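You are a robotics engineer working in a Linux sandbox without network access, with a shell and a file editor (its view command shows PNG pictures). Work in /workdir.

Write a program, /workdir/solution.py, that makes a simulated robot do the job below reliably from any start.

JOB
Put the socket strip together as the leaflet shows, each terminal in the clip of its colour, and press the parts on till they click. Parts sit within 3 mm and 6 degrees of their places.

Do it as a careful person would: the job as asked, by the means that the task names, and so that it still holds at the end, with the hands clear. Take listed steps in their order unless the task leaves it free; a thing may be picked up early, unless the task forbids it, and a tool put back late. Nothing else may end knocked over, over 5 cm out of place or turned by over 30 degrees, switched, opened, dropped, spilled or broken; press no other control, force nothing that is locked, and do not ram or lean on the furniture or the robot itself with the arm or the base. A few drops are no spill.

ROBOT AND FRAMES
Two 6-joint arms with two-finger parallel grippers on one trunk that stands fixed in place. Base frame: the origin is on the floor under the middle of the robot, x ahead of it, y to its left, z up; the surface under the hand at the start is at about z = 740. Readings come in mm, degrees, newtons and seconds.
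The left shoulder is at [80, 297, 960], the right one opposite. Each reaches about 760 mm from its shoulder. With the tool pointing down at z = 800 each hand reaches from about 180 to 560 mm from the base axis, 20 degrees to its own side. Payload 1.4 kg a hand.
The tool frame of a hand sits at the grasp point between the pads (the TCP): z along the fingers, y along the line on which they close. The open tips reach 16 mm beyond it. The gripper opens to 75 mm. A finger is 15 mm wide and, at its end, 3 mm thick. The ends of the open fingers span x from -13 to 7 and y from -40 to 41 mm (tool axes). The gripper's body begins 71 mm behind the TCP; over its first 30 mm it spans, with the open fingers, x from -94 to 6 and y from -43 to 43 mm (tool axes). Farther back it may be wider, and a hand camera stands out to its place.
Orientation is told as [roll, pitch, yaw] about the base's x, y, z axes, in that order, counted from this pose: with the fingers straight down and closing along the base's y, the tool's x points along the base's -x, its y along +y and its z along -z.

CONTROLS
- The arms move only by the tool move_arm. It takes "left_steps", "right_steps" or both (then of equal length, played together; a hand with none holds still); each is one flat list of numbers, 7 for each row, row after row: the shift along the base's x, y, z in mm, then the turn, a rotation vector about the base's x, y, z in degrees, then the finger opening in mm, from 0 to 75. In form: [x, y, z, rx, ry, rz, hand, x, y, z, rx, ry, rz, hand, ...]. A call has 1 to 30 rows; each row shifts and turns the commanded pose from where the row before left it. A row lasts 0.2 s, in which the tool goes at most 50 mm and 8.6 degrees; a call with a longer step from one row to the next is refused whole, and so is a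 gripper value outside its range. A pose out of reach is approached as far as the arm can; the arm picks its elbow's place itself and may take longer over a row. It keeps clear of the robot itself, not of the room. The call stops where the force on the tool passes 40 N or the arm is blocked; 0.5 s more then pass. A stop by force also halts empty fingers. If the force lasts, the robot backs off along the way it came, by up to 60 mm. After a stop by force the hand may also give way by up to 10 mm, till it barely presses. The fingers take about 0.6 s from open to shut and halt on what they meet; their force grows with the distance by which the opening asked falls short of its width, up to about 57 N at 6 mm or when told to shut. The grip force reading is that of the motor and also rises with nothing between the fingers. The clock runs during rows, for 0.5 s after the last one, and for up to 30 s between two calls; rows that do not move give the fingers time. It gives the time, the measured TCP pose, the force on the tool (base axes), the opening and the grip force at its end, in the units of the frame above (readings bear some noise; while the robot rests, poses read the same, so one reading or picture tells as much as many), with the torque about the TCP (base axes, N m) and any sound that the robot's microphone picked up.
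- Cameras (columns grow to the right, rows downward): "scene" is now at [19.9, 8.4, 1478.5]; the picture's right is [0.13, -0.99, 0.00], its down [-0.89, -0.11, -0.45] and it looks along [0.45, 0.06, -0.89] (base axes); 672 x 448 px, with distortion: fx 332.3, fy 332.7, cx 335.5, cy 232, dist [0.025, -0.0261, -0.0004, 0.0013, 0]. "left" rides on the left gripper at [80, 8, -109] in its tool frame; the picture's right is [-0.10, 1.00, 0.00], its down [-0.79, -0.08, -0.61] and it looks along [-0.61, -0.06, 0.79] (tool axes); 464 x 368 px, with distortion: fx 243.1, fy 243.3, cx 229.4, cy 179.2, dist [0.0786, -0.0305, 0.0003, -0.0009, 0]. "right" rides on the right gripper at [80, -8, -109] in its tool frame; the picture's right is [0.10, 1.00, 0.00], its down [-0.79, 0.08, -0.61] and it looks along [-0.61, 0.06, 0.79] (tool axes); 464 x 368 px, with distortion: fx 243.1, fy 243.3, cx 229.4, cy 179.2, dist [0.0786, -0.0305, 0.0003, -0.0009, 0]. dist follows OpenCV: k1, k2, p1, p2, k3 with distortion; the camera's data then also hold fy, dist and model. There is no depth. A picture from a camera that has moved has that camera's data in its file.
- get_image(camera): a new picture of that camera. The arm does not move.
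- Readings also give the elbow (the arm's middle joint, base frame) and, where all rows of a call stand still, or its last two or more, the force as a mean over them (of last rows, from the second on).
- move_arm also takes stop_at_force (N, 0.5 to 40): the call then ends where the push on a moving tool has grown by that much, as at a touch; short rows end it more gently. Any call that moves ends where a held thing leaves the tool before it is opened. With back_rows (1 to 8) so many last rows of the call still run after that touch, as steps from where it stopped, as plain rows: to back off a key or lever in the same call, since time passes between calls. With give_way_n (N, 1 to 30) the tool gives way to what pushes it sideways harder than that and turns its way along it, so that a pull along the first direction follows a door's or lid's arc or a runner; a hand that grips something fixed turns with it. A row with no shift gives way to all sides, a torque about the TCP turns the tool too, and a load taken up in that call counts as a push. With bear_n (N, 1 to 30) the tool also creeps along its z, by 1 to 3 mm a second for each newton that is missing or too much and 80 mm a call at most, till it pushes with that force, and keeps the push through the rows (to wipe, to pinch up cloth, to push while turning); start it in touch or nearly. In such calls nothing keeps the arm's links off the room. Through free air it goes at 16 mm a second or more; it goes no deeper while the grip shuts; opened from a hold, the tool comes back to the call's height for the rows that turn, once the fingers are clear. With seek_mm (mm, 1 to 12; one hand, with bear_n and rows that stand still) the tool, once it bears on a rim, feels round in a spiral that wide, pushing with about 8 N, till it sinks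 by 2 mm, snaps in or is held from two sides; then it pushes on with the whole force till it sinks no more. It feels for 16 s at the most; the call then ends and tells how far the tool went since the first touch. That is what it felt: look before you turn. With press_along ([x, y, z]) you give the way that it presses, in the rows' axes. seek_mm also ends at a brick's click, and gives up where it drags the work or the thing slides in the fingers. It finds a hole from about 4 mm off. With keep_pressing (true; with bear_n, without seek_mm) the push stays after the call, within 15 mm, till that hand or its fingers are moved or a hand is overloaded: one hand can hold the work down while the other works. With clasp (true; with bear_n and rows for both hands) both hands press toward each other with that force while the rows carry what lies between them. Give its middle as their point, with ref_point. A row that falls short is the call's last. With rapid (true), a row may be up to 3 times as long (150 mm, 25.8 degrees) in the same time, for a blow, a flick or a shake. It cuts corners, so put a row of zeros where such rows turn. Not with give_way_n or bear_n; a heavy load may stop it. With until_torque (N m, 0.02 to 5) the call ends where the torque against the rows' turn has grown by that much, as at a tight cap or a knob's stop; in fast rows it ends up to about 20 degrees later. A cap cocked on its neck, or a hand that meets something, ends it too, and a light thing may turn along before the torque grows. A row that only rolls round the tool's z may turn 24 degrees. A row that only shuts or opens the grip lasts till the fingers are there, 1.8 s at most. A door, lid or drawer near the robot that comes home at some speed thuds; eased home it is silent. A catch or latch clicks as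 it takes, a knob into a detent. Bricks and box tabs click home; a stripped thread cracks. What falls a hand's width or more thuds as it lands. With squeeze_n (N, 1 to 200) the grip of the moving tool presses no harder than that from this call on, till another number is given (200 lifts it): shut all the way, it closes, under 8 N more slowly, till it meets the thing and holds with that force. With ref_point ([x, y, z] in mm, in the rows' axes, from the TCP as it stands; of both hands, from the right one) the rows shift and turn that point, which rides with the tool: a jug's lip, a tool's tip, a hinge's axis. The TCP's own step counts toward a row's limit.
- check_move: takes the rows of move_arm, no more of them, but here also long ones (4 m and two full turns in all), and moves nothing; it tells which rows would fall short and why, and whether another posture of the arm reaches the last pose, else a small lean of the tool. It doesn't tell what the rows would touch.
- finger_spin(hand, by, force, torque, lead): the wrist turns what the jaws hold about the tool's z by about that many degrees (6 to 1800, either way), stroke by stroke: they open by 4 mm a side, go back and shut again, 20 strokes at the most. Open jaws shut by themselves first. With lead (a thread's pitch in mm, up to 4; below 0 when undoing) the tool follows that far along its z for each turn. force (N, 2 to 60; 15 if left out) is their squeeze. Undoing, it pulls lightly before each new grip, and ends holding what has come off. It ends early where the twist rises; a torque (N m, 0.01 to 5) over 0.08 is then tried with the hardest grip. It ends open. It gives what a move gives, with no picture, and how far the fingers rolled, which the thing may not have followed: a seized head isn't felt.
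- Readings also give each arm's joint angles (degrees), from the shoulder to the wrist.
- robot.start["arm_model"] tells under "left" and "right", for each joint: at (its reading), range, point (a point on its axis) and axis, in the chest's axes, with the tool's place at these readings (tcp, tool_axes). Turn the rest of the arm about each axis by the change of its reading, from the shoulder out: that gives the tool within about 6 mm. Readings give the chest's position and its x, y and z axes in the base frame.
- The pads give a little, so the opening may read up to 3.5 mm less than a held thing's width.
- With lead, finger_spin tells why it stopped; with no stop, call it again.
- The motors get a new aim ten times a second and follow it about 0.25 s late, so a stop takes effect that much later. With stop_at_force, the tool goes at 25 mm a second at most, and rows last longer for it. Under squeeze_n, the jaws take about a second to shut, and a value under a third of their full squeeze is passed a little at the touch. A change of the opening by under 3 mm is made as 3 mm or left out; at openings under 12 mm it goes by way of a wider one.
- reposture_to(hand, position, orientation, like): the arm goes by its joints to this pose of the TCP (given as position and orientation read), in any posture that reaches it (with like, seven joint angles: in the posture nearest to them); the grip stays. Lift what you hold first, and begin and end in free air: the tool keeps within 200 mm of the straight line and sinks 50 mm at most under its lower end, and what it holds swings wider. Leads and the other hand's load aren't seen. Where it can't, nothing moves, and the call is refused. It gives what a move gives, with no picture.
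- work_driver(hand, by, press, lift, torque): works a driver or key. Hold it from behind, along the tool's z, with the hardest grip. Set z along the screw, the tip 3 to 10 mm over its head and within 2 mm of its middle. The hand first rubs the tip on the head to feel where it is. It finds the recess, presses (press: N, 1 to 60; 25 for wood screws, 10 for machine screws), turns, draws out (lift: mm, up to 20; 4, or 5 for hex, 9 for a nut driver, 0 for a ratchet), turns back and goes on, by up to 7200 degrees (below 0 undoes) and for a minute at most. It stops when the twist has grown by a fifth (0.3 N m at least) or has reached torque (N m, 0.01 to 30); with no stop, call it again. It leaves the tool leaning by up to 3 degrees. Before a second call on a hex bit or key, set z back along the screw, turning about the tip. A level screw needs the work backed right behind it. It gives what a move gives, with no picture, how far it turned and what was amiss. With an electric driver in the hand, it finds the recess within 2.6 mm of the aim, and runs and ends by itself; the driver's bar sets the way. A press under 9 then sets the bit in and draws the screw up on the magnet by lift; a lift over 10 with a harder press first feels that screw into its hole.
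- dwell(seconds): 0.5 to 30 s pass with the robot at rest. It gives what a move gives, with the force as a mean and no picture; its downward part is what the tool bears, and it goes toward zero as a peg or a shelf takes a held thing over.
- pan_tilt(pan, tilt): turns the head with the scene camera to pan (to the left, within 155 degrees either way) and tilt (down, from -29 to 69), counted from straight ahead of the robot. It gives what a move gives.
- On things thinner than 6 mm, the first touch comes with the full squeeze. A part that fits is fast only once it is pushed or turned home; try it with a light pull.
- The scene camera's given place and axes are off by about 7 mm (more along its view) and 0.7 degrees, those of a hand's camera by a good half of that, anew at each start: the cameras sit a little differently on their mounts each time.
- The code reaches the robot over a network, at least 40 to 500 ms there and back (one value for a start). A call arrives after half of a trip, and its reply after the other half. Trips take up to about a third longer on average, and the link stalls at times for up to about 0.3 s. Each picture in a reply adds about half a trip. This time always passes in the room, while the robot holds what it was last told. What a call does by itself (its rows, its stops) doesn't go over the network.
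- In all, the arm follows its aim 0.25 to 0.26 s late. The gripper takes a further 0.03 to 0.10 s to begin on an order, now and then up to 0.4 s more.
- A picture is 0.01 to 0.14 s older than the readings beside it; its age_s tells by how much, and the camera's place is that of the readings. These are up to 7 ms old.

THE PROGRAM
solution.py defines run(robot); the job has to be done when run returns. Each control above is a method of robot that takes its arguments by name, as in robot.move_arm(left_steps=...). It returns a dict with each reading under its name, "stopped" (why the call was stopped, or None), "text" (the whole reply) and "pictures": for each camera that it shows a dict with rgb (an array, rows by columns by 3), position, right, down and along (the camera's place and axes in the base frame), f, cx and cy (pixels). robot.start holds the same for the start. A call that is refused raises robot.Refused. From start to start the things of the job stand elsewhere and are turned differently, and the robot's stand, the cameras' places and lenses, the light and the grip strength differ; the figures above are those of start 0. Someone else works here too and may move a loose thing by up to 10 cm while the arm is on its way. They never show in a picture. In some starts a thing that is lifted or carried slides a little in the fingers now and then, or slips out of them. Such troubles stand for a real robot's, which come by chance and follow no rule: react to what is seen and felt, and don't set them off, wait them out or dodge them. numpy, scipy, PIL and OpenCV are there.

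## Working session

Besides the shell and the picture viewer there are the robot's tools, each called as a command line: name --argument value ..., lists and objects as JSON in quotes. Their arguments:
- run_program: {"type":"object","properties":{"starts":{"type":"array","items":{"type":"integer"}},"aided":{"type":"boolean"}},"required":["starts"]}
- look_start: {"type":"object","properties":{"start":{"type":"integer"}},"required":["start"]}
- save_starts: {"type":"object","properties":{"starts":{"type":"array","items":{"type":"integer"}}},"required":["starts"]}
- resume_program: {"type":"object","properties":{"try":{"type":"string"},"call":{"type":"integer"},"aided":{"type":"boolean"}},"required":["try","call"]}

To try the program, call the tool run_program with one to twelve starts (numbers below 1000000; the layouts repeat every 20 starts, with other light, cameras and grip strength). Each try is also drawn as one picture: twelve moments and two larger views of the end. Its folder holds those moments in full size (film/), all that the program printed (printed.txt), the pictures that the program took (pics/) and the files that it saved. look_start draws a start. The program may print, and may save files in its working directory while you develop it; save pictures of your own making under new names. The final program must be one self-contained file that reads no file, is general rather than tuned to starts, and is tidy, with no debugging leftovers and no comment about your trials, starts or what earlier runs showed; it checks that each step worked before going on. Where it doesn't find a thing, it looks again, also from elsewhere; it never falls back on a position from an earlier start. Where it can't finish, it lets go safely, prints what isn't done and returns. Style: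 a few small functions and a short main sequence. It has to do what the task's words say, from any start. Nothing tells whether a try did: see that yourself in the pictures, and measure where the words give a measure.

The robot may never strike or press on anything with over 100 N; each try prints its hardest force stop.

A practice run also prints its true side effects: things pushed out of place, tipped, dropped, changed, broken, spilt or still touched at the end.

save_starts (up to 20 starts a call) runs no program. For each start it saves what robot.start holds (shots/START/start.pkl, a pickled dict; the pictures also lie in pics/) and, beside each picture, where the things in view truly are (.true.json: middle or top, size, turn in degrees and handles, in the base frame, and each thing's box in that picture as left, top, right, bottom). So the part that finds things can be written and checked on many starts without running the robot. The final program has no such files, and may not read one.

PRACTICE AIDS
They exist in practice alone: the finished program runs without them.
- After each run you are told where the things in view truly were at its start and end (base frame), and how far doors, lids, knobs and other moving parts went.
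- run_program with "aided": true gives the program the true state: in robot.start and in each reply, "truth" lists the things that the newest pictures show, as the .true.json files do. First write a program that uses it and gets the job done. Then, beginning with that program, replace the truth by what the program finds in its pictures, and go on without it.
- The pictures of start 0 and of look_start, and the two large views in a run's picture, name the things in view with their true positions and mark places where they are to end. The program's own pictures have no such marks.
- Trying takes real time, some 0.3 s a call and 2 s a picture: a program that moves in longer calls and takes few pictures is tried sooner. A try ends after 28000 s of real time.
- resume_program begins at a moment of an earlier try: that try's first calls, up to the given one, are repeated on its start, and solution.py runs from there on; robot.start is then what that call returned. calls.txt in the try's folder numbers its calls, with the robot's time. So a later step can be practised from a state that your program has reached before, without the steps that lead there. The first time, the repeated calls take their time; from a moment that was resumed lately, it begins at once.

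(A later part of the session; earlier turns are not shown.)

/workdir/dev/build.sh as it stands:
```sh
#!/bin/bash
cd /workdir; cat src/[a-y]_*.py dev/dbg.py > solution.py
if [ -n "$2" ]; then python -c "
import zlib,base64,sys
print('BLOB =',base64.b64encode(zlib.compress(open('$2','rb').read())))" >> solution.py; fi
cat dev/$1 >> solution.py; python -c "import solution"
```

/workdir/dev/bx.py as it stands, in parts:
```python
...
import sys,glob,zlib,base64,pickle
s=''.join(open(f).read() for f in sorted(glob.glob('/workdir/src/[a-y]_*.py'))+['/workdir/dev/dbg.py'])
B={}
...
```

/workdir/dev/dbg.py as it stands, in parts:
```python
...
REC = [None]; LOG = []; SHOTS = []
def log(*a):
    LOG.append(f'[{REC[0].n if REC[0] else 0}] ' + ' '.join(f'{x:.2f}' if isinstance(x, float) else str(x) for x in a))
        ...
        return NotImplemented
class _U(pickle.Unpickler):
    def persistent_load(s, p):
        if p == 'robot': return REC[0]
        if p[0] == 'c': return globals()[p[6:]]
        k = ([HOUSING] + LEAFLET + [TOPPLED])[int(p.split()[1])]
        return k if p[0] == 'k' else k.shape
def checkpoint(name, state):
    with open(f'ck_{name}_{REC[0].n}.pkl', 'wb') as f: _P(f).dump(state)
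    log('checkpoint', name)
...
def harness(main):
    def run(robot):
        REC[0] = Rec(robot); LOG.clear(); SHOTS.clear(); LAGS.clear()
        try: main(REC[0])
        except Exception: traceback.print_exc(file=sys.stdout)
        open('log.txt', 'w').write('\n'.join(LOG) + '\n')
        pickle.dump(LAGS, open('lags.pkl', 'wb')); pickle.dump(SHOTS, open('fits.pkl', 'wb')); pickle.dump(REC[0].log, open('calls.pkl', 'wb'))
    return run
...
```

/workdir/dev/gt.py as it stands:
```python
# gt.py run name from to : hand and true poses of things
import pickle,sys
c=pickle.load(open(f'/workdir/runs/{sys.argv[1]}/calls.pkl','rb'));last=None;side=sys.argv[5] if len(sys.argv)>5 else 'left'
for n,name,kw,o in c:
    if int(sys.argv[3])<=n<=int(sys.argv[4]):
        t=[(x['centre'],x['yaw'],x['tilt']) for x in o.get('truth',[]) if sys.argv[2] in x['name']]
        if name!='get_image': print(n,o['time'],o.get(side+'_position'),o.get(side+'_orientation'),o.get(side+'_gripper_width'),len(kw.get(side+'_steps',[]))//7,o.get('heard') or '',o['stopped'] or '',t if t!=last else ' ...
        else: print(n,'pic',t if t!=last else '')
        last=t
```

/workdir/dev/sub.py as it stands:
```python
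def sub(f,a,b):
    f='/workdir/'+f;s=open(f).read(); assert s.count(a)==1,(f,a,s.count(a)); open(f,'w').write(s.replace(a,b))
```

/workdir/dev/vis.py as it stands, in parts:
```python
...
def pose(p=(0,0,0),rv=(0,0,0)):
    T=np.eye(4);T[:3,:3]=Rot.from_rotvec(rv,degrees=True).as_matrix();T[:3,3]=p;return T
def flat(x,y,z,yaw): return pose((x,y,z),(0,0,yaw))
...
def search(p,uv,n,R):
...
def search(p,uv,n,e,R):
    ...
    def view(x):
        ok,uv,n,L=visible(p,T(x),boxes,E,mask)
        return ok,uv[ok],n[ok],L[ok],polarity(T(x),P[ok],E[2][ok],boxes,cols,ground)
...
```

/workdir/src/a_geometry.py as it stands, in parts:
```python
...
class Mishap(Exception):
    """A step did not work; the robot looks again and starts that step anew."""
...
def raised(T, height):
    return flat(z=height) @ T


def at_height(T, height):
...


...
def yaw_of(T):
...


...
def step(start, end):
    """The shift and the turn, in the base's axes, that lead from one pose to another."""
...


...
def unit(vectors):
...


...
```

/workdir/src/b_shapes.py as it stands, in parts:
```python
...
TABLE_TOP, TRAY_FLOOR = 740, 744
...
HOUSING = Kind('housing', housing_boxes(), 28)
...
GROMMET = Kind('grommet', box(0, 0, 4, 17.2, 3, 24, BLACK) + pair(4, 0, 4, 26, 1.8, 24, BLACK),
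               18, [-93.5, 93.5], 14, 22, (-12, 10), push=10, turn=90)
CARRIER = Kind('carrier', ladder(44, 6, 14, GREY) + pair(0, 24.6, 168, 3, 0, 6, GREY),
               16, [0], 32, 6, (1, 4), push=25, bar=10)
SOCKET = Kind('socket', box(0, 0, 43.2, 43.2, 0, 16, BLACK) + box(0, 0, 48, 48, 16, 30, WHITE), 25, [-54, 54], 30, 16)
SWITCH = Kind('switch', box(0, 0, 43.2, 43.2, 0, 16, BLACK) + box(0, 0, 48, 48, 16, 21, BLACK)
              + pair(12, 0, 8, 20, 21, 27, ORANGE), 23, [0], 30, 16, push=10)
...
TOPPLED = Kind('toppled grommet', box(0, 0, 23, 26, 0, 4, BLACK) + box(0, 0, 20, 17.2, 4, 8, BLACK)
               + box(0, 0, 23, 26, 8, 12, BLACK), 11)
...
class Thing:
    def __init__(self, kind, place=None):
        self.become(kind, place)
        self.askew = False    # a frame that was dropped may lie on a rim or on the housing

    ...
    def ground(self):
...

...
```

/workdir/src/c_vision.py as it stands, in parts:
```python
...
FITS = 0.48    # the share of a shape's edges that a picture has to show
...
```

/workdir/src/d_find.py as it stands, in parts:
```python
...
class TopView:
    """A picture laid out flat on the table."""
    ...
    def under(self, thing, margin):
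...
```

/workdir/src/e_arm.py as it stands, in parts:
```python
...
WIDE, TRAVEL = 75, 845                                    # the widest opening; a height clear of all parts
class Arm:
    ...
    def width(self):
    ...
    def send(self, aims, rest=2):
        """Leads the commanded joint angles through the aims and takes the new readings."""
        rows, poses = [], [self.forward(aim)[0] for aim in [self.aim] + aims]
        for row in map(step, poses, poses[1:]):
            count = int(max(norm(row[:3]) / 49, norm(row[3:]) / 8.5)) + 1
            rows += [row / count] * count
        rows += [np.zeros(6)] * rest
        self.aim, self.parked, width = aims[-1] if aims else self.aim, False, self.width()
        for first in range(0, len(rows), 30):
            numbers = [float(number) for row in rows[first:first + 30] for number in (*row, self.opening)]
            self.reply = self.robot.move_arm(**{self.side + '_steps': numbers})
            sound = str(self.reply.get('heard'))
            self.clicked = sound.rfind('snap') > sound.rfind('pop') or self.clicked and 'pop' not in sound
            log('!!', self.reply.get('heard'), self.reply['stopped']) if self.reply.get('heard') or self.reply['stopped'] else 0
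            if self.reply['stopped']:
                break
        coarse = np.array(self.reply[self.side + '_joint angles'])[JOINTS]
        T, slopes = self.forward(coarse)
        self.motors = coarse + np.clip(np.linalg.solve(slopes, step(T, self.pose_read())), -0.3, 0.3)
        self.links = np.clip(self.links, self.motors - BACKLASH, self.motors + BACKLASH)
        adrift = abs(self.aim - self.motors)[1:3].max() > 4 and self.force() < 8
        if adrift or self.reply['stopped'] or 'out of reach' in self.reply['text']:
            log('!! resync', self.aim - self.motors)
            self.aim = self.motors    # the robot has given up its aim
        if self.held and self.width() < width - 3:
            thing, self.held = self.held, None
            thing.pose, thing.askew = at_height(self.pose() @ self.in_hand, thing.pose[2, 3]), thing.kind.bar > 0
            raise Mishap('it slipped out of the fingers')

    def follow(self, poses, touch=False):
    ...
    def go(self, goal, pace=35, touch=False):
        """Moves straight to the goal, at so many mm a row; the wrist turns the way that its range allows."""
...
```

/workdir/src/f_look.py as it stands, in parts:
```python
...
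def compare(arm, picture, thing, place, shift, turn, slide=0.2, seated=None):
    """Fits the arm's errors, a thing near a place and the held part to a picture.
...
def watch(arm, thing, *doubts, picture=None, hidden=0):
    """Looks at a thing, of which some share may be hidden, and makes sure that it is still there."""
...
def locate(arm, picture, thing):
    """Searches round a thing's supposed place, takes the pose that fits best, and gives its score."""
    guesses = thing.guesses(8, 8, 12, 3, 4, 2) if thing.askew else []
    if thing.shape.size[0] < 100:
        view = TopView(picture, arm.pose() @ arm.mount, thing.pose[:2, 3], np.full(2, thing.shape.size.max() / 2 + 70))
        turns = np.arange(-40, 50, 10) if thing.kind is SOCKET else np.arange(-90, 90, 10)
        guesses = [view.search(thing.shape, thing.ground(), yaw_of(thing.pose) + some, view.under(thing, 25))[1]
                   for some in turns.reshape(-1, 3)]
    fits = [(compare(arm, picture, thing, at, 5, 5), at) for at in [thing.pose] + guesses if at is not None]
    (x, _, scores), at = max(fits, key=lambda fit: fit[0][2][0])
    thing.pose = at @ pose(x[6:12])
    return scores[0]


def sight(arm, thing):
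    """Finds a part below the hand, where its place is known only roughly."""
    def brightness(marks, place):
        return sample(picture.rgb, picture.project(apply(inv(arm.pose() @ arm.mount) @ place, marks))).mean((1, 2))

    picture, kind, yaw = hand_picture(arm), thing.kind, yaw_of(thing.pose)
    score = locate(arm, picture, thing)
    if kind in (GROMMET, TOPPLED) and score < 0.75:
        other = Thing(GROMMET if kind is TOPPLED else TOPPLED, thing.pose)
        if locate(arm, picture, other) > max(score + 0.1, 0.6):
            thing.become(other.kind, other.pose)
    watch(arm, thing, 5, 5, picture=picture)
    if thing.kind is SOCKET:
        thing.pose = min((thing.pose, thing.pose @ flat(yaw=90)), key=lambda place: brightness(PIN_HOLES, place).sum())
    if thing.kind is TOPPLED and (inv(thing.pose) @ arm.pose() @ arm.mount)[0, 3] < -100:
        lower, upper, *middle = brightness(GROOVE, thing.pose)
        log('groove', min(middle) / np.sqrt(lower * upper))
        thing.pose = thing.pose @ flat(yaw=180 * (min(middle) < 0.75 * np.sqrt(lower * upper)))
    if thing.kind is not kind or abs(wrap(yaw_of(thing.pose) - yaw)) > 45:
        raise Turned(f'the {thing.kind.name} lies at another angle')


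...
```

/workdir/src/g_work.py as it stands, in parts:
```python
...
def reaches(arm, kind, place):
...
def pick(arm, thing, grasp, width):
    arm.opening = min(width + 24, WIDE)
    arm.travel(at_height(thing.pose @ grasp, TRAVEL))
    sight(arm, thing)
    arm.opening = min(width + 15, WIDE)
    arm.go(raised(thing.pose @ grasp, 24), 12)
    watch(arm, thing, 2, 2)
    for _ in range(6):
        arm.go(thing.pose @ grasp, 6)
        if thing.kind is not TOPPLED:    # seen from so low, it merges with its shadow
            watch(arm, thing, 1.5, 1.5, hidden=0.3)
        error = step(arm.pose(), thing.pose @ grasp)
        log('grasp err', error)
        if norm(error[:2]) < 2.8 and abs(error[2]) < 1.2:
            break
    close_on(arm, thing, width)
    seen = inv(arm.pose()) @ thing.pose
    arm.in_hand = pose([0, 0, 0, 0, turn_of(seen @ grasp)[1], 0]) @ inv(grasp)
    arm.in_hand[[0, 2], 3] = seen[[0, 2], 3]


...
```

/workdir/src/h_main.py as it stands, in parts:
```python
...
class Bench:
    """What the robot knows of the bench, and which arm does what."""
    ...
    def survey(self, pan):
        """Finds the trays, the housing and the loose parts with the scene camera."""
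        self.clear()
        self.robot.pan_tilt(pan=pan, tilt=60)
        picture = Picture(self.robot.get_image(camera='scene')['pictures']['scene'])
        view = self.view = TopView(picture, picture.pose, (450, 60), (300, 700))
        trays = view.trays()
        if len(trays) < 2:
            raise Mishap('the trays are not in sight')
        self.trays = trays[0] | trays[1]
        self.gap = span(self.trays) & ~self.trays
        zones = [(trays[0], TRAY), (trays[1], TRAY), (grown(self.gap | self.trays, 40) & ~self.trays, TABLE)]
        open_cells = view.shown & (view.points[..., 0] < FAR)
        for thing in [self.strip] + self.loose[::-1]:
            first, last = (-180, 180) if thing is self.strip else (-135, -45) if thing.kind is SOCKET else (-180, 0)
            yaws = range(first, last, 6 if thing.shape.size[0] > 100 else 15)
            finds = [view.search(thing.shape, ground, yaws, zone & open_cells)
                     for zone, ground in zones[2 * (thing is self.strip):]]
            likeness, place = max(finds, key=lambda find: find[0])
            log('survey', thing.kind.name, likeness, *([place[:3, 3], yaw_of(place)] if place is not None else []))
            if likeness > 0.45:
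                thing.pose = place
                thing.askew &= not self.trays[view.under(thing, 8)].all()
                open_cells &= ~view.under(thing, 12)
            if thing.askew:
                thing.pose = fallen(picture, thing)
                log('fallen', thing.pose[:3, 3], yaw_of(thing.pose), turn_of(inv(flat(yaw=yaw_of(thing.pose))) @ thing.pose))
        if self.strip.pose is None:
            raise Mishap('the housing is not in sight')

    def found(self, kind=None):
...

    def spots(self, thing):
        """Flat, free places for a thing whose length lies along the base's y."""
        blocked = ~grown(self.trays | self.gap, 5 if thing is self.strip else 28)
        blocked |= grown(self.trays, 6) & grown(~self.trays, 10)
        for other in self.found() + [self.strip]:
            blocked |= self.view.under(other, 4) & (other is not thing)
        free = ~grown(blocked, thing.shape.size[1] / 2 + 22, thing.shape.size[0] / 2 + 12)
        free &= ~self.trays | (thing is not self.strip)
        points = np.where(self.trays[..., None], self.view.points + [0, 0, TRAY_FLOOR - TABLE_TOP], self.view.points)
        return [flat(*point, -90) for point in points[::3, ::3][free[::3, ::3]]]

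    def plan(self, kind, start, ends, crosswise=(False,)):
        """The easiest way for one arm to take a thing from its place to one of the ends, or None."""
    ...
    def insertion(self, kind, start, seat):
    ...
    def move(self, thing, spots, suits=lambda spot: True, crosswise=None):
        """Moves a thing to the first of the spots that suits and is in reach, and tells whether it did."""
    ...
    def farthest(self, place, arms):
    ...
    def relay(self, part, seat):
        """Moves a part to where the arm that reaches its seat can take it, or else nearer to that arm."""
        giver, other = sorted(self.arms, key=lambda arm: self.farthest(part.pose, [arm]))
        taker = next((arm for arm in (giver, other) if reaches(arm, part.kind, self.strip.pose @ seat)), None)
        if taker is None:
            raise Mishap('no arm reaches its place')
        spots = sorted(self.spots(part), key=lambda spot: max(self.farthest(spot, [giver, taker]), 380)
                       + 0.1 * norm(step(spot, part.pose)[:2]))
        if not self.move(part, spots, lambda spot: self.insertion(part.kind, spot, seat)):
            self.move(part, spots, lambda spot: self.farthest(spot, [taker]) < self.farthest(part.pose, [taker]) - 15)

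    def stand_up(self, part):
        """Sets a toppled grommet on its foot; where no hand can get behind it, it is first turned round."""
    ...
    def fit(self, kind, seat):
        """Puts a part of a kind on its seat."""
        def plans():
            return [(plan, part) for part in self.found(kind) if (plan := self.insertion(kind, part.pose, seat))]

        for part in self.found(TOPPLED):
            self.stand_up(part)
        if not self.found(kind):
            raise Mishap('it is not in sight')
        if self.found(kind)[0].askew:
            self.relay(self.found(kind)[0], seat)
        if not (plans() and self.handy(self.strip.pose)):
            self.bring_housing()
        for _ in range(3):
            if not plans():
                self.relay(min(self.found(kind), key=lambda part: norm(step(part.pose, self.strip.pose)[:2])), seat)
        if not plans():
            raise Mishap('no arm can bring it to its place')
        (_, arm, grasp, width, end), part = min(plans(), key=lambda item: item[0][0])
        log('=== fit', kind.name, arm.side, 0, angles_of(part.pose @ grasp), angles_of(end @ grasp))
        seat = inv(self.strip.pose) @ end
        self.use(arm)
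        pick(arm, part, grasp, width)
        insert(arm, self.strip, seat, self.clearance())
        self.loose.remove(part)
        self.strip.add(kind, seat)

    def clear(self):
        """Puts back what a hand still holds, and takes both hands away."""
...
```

```bash
cd /workdir && python - <<'E'
import glob,re,numpy as np,collections
R=collections.defaultdict(list)
for f in glob.glob('/workdir/runs/04[0-9]*/log.txt'):
    for l in open(f):
        m=re.match(r'\[\d+\] survey (.*?) (\d\.\d\d) \[ *([-\d.]+)',l)
        if m: R[m[1].split()[-1]].append(float(m[2]))
for k,v in R.items(): print(k,len(v),np.percentile(v,[0,2,10,25,50,90]).round(2))
E
python dev/gt.py 048_start311 "socket m" 269 277 right | cut -c1-250; grep -n -E "===|MISHAP|served|survey" runs/048_start331/log.txt | awk -F'[][]' '$2>380' | head -50 | cut -c1-150
```

```text
housing 117 [0.59 0.6  0.68 0.73 0.75 0.81]
cover 117 [0.71 0.73 0.76 0.78 0.85 0.91]
rocker 212 [0.96 0.97 0.97 0.97 0.98 0.98]
switch 105 [0.48 0.49 0.9  0.93 0.94 0.95]
socket 189 [0.58 0.64 0.67 0.71 0.74 0.78]
carrier 86 [0.59 0.6  0.61 0.63 0.65 0.71]
grommet 146 [0.66 0.82 0.84 0.85 0.87 0.9 ]
terminal 205 [0.74 0.76 0.79 0.8  0.84 0.92]
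269 507.0 [537.5, -27.5, 774.9] [3.3, -33.4, -6.5] 47.2 5   [([541.0, -28.0, 759.0], -89.0, 0), ([543.0, -187.0, 759.0], -89.0, 0)]
270 509.3 [537.7, -27.9, 836.5] [3.2, -33.2, -6.4] 47.2 8   [([540.0, -28.0, 819.0], -89.0, 0), ([543.0, -187.0, 759.0], -89.0, 0)]
271 512.1 [378.7, 131.8, 836.7] [2.3, -32.7, -2.6] 47.2 10   [([379.0, 136.0, 817.0], -85.0, 1), ([543.0, -187.0, 759.0], -89.0, 0)]
272 514.1 [385.6, 128.0, 784.1] [2.5, -33.2, -3.8] 0.0 8  stopped in row 7 (right hand): the held thing left the tool; the commanded pose is now the measured one [([373.0, 133.0, 755.0], -99.0, 0), ([543.0, -187.0, 759.0], -89.0, 0)]
273 516.2 [384.6, 127.5, 839.7] [2.3, -33.1, -3.5] 0.0 7   
274 521.2 [234.2, -466.8, 948.5] [2.5, -0.2, -3.9] 0.0 21   
275 522.4 [234.1, -466.8, 948.5] [2.5, -0.2, -3.9] 0.0 0   
276 pic 
277 534.0 [234.7, -467.5, 949.2] [2.4, -0.3, -3.8] 0.0 0   
438:[389] === fit switch left 0 [  0. -15. -90.] [  0. -15. -90.]
475:[425] === fit rocker left 0 [  0. -25. -90.] [  0.   -25.   -88.14]
511:[458] served 40 40
512:[458] === move rocker right 5.01 [ 454.04 -143.08] [465.  -17.5] [  0. -15.  90.]
527:[475] === fit rocker left 0 [  0. -20. -90.] [  0.   -20.   -87.82]
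564:[508] served 40 40
565:[508] === move cover right 9.13 [604.1 -90.7] [480.  -92.5] [  0. -35.  -0.]
578:[529] === move cover left 8.91 [480.  -92.5] [480.  417.5] [  0. -35.  -0.]
587:[546] === fit cover left 0 [  0. -15. -90.] [  0.   -15.   -87.31]
```

```bash
cd /workdir && grep -n -E "===|MISHAP|served|survey (sw|hou)" runs/048_start331/log.txt | awk -F'[][]' '$2>270 && $2<395' | head -50 | cut -c1-150; python dev/gt.py 048_start331 "switch m" 352 392 right | grep -E "\(\[" | cut -c1-200 | head
```

```text
303:[273] served 40 40
304:[273] === move socket left 8.93 [524.72 -21.54] [510.   72.5] [  0. -35.  -0.]
315:[286] === fit socket left 0 [  0. -15. -90.] [ -0. -15. -88.]
344:[316] === fit socket right 0 [  0. -25.  90.] [ -0.   -25.    91.52]
380:[353] served 40 40
381:[353] MISHAP switch no arm can bring it to its place
382:[355] survey housing 0.60 [437.07 130.96 740.  ] -90.00
386:[355] survey switch 0.90 [ 528.08 -101.6   744.  ] -90.00
387:[355] served 40 40
388:[355] MISHAP switch no arm can bring it to its place
389:[357] survey housing 0.60 [437.07 130.95 740.  ] -90.00
393:[357] survey switch 0.90 [ 528.09 -101.61  744.  ] -90.00
394:[357] served 40 40
395:[357] MISHAP switch no arm can bring it to its place
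396:[359] survey housing 0.59 [434.55 129.3  740.  ] -90.00
400:[359] survey switch 0.90 [ 525.59 -101.1   744.  ] -90.00
401:[359] served 40 40
402:[359] MISHAP switch no arm can bring it to its place
403:[361] survey housing 0.59 [437.09 130.33 740.  ] -90.00
407:[361] survey switch 0.90 [528.05 -99.75 744.  ] -90.00
408:[361] served 40 40
409:[361] === move switch right 8.00 [528.05 -99.75] [525. -25.] [  0. -35.  -0.]
422:[374] === move switch left 9.06 [525. -25.] [517.5  80. ] [  0. -35.  -0.]
438:[389] === fit switch left 0 [  0. -15. -90.] [  0. -15. -90.]
352 643.9 [443.3, 62.7, 846.7] [4.3, -23.1, 84.7] 53.0 4   [([542.0, -108.0, 757.0], -89.0, 0)]
368 817.0 [542.6, -107.6, 770.8] [4.0, -33.2, -6.6] 46.8 5   [([542.0, -106.0, 757.0], -89.0, 0)]
369 819.3 [542.1, -108.5, 840.0] [4.0, -33.0, -6.6] 46.8 8   [([541.0, -107.0, 825.0], -89.0, 0)]
370 821.2 [535.4, -30.9, 850.1] [3.0, -33.4, -8.4] 46.8 6   [([535.0, -29.0, 835.0], -91.0, 1)]
371 823.7 [537.2, -34.8, 782.4] [3.0, -33.5, -9.1] 46.8 9   [([536.0, -33.0, 768.0], -92.0, 1)]
372 825.7 [538.9, -33.2, 772.1] [3.3, -33.6, -9.2] 46.8 7   [([538.0, -32.0, 758.0], -92.0, 1)]
373 827.4 [539.5, -33.0, 769.2] [3.4, -33.6, -9.3] 52.9 5   [([538.0, -32.0, 757.0], -92.0, 0)]
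383 850.1 [249.9, -469.8, 959.3] [1.4, 2.1, -8.8] 52.9 0   [([539.0, -32.0, 757.0], -92.0, 0)]
384 852.4 [250.0, -469.9, 959.4] [1.4, 2.0, -8.8] 52.9 0   [([538.0, -31.0, 821.0], -92.0, 0)]
385 854.5 [250.1, -469.9, 959.5] [1.4, 2.0, -8.8] 52.9 0   [([531.0, 84.0, 834.0], -89.0, 0)]
```

```bash
cd /workdir && cat dev/lib.py; cat dev/plan2.py; ls runs/048_start331/
```

```text
import pickle,time,sys,glob
for f in sorted(glob.glob('/workdir/src/[a-y]*.py')): exec(open(f).read())
np.set_printoptions(linewidth=200,suppress=True,precision=2,formatter={'float':lambda x:'%5.2f'%x})
def log(*a): pass
def debug(*a): pass
def lagged(*a): pass
_s=open('/workdir/dev/t1.py').read();exec(_s[_s.index('def overlay'):_s.index("if __name__")])
sys.path.insert(0,'/workdir/dev');from lay import things
def start(s): return pickle.load(open(f'/workdir/shots/{s}/start.pkl','rb'))
def paint(v): return np.vstack([PALETTE,[(255,0,255)]]).astype(np.uint8)[v.kinds][::-1,::-1]
# dry run of the planner on shifted layouts with drift: plan2.py first last
exec(open('/workdir/dev/lib.py').read())
NAMES={'brown terminal':'brown','green terminal':'green terminal','blue terminal':'blue','socket':'socket module','switch':'switch module'}
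OUT=[]
def log(*a):
    if a[0]=='=== move': OUT.append(f'<{a[1][:4]} {a[2][0]} {a[4].astype(int)}>{a[5].astype(int)}>')
    if a[0]=='=== fit': OUT.append(f'{a[1][:2]}{a[2][0]}')
def pick(arm,thing,grasp,width): arm.held=thing
def put(arm,place,c): arm.held.pose=place@flat(*rng.normal(size=2)*2);arm.held=None
def insert(arm,strip,seat,c):
    d=unit(strip.pose[:2,3]-arm.pivots[0,:2])*rng.exponential(DR)+rng.normal(size=2)*DR/3
    new=flat(*d)@strip.pose@flat(yaw=rng.normal()*1.5);t=Thing(HOUSING,new)
    if not (b.view.under(t,0)&b.trays).any(): strip.pose=new
    else: strip.pose=flat(d[0])@strip.pose
    arm.held=None
Bench.use=lambda s,a:None
class Rb: pass
DR=5;SH=12
for n in eval(sys.argv[1]):
    s=n%20;rng=np.random.default_rng(n);rb=Rb();rb.start=start(s);b=Bench(rb);TH=things(s);OUT.clear();t0=time.time()
    if s==11: TH=pickle.load(open('/workdir/runs/031_start51/calls.pkl','rb'))[3][3]['truth']
    D=flat(*rng.normal(size=2)*SH)
    g=lambda n:[D@flat(*t['centre'][:2],t['foot_top_z'][0],t['yaw']) for t in TH if n in t['name'] and ('tray' in n)==('tray' in t['name'])]
    b.strip.pose=g('housing')[0]
    for k in LEAFLET:
        for part,T in zip([p for p in b.loose if p.kind is k],g(NAMES.get(k.name,k.name))): part.pose=T
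    p=Picture(rb.start['pictures']['scene']);v=b.view=TopView(p,p.pose,(450,60),(300,700))
    TR=g('terminal tray')+g('module tray')
    if len(TR)<2: TR.append(D@flat(562,-92,740,-90))
    tr=[(abs(apply(inv(T),v.points)[...,:2])<[132,152]).all(2) for T in TR]
    b.trays=tr[0]|tr[1];b.gap=span(b.trays)&~b.trays
    if rng.random()<0.6:
        part=b.loose[rng.integers(12)]
        if part.pose is not None:
            sp=[q for q in b.spots(part) if 30<norm(q[:2,3]-part.pose[:2,3])<100 and q[2,3]>742]
            if sp: part.pose=flat(*sp[rng.integers(len(sp))][:3,3],yaw_of(part.pose)+rng.normal()*15)
    try:
        b.bring_housing()
        for k in LEAFLET:
            for seat in k.seats: b.fit(k,seat)
    except Mishap as m: OUT.append('FAIL '+k.name+' '+str(m)+f' strip {b.strip.pose[:2,3].astype(int)} parts {[p.pose[:2,3].astype(int).tolist() for p in b.found(k)]}')
    print(n,D[:2,3].astype(int),*OUT,f'{time.time()-t0:.0f}s',flush=True)
calls.pkl
calls.txt
ck_0_0.pkl
ck_0_26.pkl
ck_10_458.pkl
ck_11_508.pkl
ck_1_56.pkl
ck_2_85.pkl
ck_3_122.pkl
ck_4_153.pkl
ck_5_226.pkl
ck_6_273.pkl
ck_7_316.pkl
ck_8_351.pkl
ck_9_425.pkl
film.png
lags.pkl
log.txt
printed.txt
solution.py
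```

```bash
cd /workdir && cat > dev/ck.py <<'E'
# helper: load(run, name) gives the Bench of a checkpoint
exec(open('/workdir/dev/lib.py').read())
_d=open('/workdir/dev/dbg.py').read();exec(_d[_d.index('class _U'):_d.index('def checkpoint')]);REC=[None]
def load(run,name): return _U(open(glob.glob(f'/workdir/runs/{run}/ck_{name}_*.pkl')[-1],'rb')).load()
E
cat > /tmp/a.py <<'E'
exec(open('/workdir/dev/ck.py').read())
b=load('048_start331','8');part=b.found(SWITCH)[0];seat=SWITCH.seats[0]
print('strip',b.strip.pose[:2,3],yaw_of(b.strip.pose),[(p.kind.name,p.pose[:2,3].round()) for p in b.found()])
sp=b.spots(part);L,R=b.arms
print(len(sp),[reaches(a,SWITCH,b.strip.pose@seat) for a in b.arms],b.farthest(part.pose,[L]),b.farthest(part.pose,[R]))
ok=[(s[:2,3].tolist(),round(b.farthest(s,[L])),round(b.farthest(s,[R])),bool(b.plan(SWITCH,part.pose,[s,s@flat(yaw=180)],{True,False}))) for s in sp if b.farthest(s,[R])<600 and b.farthest(s,[L])<b.farthest(part.pose,[L])]
for o in ok: print(o)
im=b.view.rgb.clip(0,255).astype(np.uint8).copy()
for s in sp:
    i=np.unravel_index(norm(b.view.points[...,:2]-s[:2,3],axis=2).argmin(),im.shape[:2]);im[i]=(255,0,255)
cv2.imwrite('/workdir/pics/m0.png',cv2.resize(im[::-1,::-1,::-1][:,100:480],None,fx=2.5,fy=2.5,interpolation=cv2.INTER_NEAREST))
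E
python /tmp/a.py | cut -c1-250 | head -40
```

```text
strip [424.25 132.49] -85.15234301319059 [('switch', array([528.00, -102.00])), ('rocker', array([452.00, -64.00])), ('rocker', array([452.00, -143.00])), ('cover', array([602.00, -90.00]))]
1084 [True, False] 616.6770743665511 508.4237904313135
([510.0, 87.5], 498, 594, False)
([510.0, 95.0], 494, 599, False)
([517.5, 72.5], 511, 590, False)
([517.5, 80.0], 508, 595, False)
([517.5, 87.5], 504, 600, False)
([525.0, 72.5], 518, 596, False)
```

View /workdir/pics/m0.png

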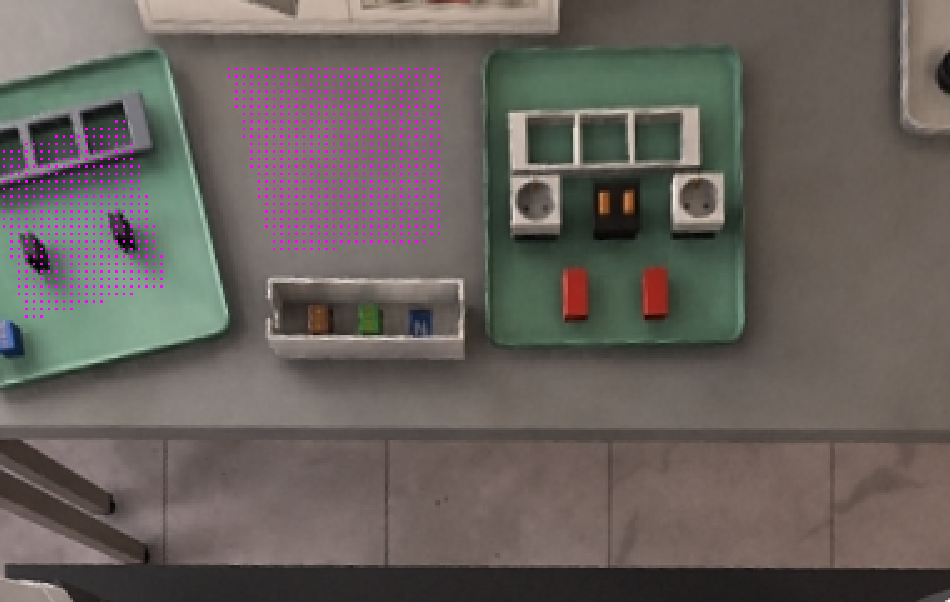

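```bash
cd /workdir && python - <<'E'
exec(open('dev/sub.py').read())
# where a dropped thing is looked for
sub('src/e_arm.py',"        self.aim, self.parked, width = aims[-1] if aims else self.aim, False, self.width()\n",
"        self.aim, self.parked, width, start = aims[-1] if aims else self.aim, False, self.width(), self.pose()\n")
sub('src/e_arm.py','''            thing, self.held = self.held, None
            thing.pose, thing.askew = at_height(self.pose() @ self.in_hand, thing.pose[2, 3]), thing.kind.bar > 0
            raise Mishap('it slipped out of the fingers')
''','''            self.lose(step(self.pose(), start)[:2])

    def lose(self, back):
        """Notes where the held thing fell: a little way back, since the arm takes time to stop."""
        thing, self.held = self.held, None
        place = flat(*unit(back) * min(norm(back), 55)) @ self.pose() @ self.in_hand
        thing.pose = flat(*place[:2, 3], thing.pose[2, 3], yaw_of(place))
        thing.askew = thing.kind not in (HOUSING, GROMMET, TOPPLED)
        raise Mishap('it slipped out of the fingers')
''')
sub('src/b_shapes.py',"# a frame that was dropped may lie on a rim or on the housing","# a part that was dropped may lie on a rim or on another part")
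sub('src/f_look.py','''    guesses = thing.guesses(8, 8, 12, 3, 4, 2) if thing.askew else []
    if thing.shape.size[0] < 100:
        view = TopView(picture, arm.pose() @ arm.mount, thing.pose[:2, 3], np.full(2, thing.shape.size.max() / 2 + 70))
        turns = np.arange(-40, 50, 10) if thing.kind is SOCKET else np.arange(-90, 90, 10)
        guesses = [view.search(thing.shape, thing.ground(), yaw_of(thing.pose) + some, view.under(thing, 25))[1]
                   for some in turns.reshape(-1, 3)]
    fits = [(compare(arm, picture, thing, at, 5, 5), at) for at in [thing.pose] + guesses if at is not None]
''','''    guesses = thing.guesses(8, 8, 12, 3, 4, 2) if thing.askew else []
    if thing.shape.size[0] < 100:
        view = TopView(picture, arm.pose() @ arm.mount, thing.pose[:2, 3], np.full(2, thing.shape.size.max() / 2 + 70))
        turns = np.arange(-40, 50, 10) if thing.kind is SOCKET else np.arange(-90, 90, 10)
        finds = [view.search(thing.shape, thing.ground(), yaw_of(thing.pose) + some, view.under(thing, 25))[1]
                 for some in turns.reshape(-1, 3)]
        guesses = [flat(*(view.eye - at[:3, 3]) * nearer) @ at for at in finds if at is not None
                   for nearer in (np.arange(0, 0.3, 0.05) if thing.askew else [0])]
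    fits = [(compare(arm, picture, thing, at, 5, 5), at) for at in [thing.pose] + guesses]
''')
sub('src/h_main.py','''    def spots(self, thing):''','''    def spots(self, thing, room=22):''')
sub('src/h_main.py',"thing.shape.size[1] / 2 + 22, thing","thing.shape.size[1] / 2 + room, thing")
sub('src/h_main.py','''        spots = sorted(self.spots(part), key=lambda spot: max(self.farthest(spot, [giver, taker]), 380)
                       + 0.1 * norm(step(spot, part.pose)[:2]))
        if not self.move(part, spots, lambda spot: self.insertion(part.kind, spot, seat)):
            self.move(part, spots, lambda spot: self.farthest(spot, [taker]) < self.farthest(part.pose, [taker]) - 15)
''','''        aims = (lambda spot: self.insertion(part.kind, spot, seat),
                lambda spot: self.farthest(spot, [taker]) < self.farthest(part.pose, [taker]) - 15)
        for room, suits in itertools.product((22, 12), aims):
            spots = sorted(self.spots(part, room), key=lambda spot: max(self.farthest(spot, [giver, taker]), 380)
                           + 0.1 * norm(step(spot, part.pose)[:2]))
            if self.move(part, spots, suits):
                return
''')
sub('src/h_main.py','''        for thing in [self.strip] + self.loose[::-1]:
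''','''        for thing in [self.strip] + self.loose[::-1]:
            if thing.askew and not thing.kind.bar:    # the hand looks for it where it fell
                continue
''')
sub('src/h_main.py',"        if self.found(kind)[0].askew:\n","        if kind.bar and self.found(kind)[0].askew:\n")
sub('src/h_main.py','''        (_, arm, grasp, width, end), part = min(plans(), key=lambda item: item[0][0])
''','''        (_, arm, grasp, width, end), part = min(plans(), key=lambda item: item[0][0] + remoteness(item[1]))
''')
sub('src/h_main.py','''                self.relay(min(self.found(kind), key=lambda part: norm(step(part.pose, self.strip.pose)[:2])), seat)
''','''                self.relay(min(self.found(kind), key=remoteness), seat)
''')
sub('src/h_main.py','''        for part in self.found(TOPPLED):
            self.stand_up(part)
''','''        def remoteness(part):
            return -100 if part.askew else norm(step(part.pose, self.strip.pose)[:2]) / 100

        for part in self.found(TOPPLED):
            self.stand_up(part)
''')
sub('src/g_work.py',"    arm.go(raised(thing.pose @ grasp, 24), 12)\n","    arm.go(thing.pose @ flat(z=24) @ grasp, 12)\n")
sub('src/f_look.py','''    watch(arm, thing, 5, 5, picture=picture)
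    if thing.kind is SOCKET:''','''    if score <= FITS and not kind.bar:
        thing.askew = False    # the scene camera has to look for it
    watch(arm, thing, 5, 5, picture=picture)
    if thing.kind is SOCKET:''')
E
cat > dev/x12.py <<'E'
# drops sockets and switches on purpose, on their way to the strip
_carry = carry
RNG = np.random.default_rng(); DROPPED = []
def carry(arm, place, clearance):
    thing = arm.held
    if thing.kind in (SOCKET, SWITCH) and not any(t is thing for t in DROPPED):
        DROPPED.append(thing)
        goal = at_height(place, TABLE_TOP + clearance) @ inv(arm.in_hand)
        arm.go(at_height(arm.pose(), min(goal[2, 3], TRAVEL)), 15)
        way = step(arm.pose(), goal)[:2]; far = RNG.uniform(90, norm(way) + 40)
        rec = arm.robot; key = arm.side + '_steps'
        def move_arm(**kw):
            rows = np.array(kw[key]).reshape(-1, 7); rows[-3:, 6] = arm.width() + 10
            del rec.move_arm
            o = rec.move_arm(**{key: rows.ravel().tolist()})
            return {**o, arm.side + '_gripper_width': 0.0}
        rec.move_arm = move_arm
        log('DROP', thing.kind.name, far, norm(way))
        arm.go(flat(*(unit(way) * far - way)) @ goal)
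    _carry(arm, place, clearance)
_attempt = Bench.attempt
def attempt(self, name, action, *a):
    checkpoint(str(12 - len(self.loose)), self)
    return _attempt(self, name, action, *a)
Bench.attempt = attempt
def run(robot):
    DROPPED.clear()
    bench = Bench(robot)
    bench.attempt('housing', bench.bring_housing)
    for kind in (CARRIER, SOCKET, SWITCH):
        for seat in kind.seats:
            for pan in (5, 5, 20, 5):
                try:
                    if bench.outdated: bench.survey(pan)
                    bench.outdated = False
                    bench.fit(kind, seat); break
                except Mishap as m:
                    bench.outdated = not isinstance(m, Turned); print(kind.name, m); log('MISHAP', kind.name, m)
            else:
                print('not done', kind.name); bench.clear(); bench.survey(5); return
    bench.clear(); print('done')
run = harness(run)
E
dev/build.sh x12.py
```

```text
(no output)
```

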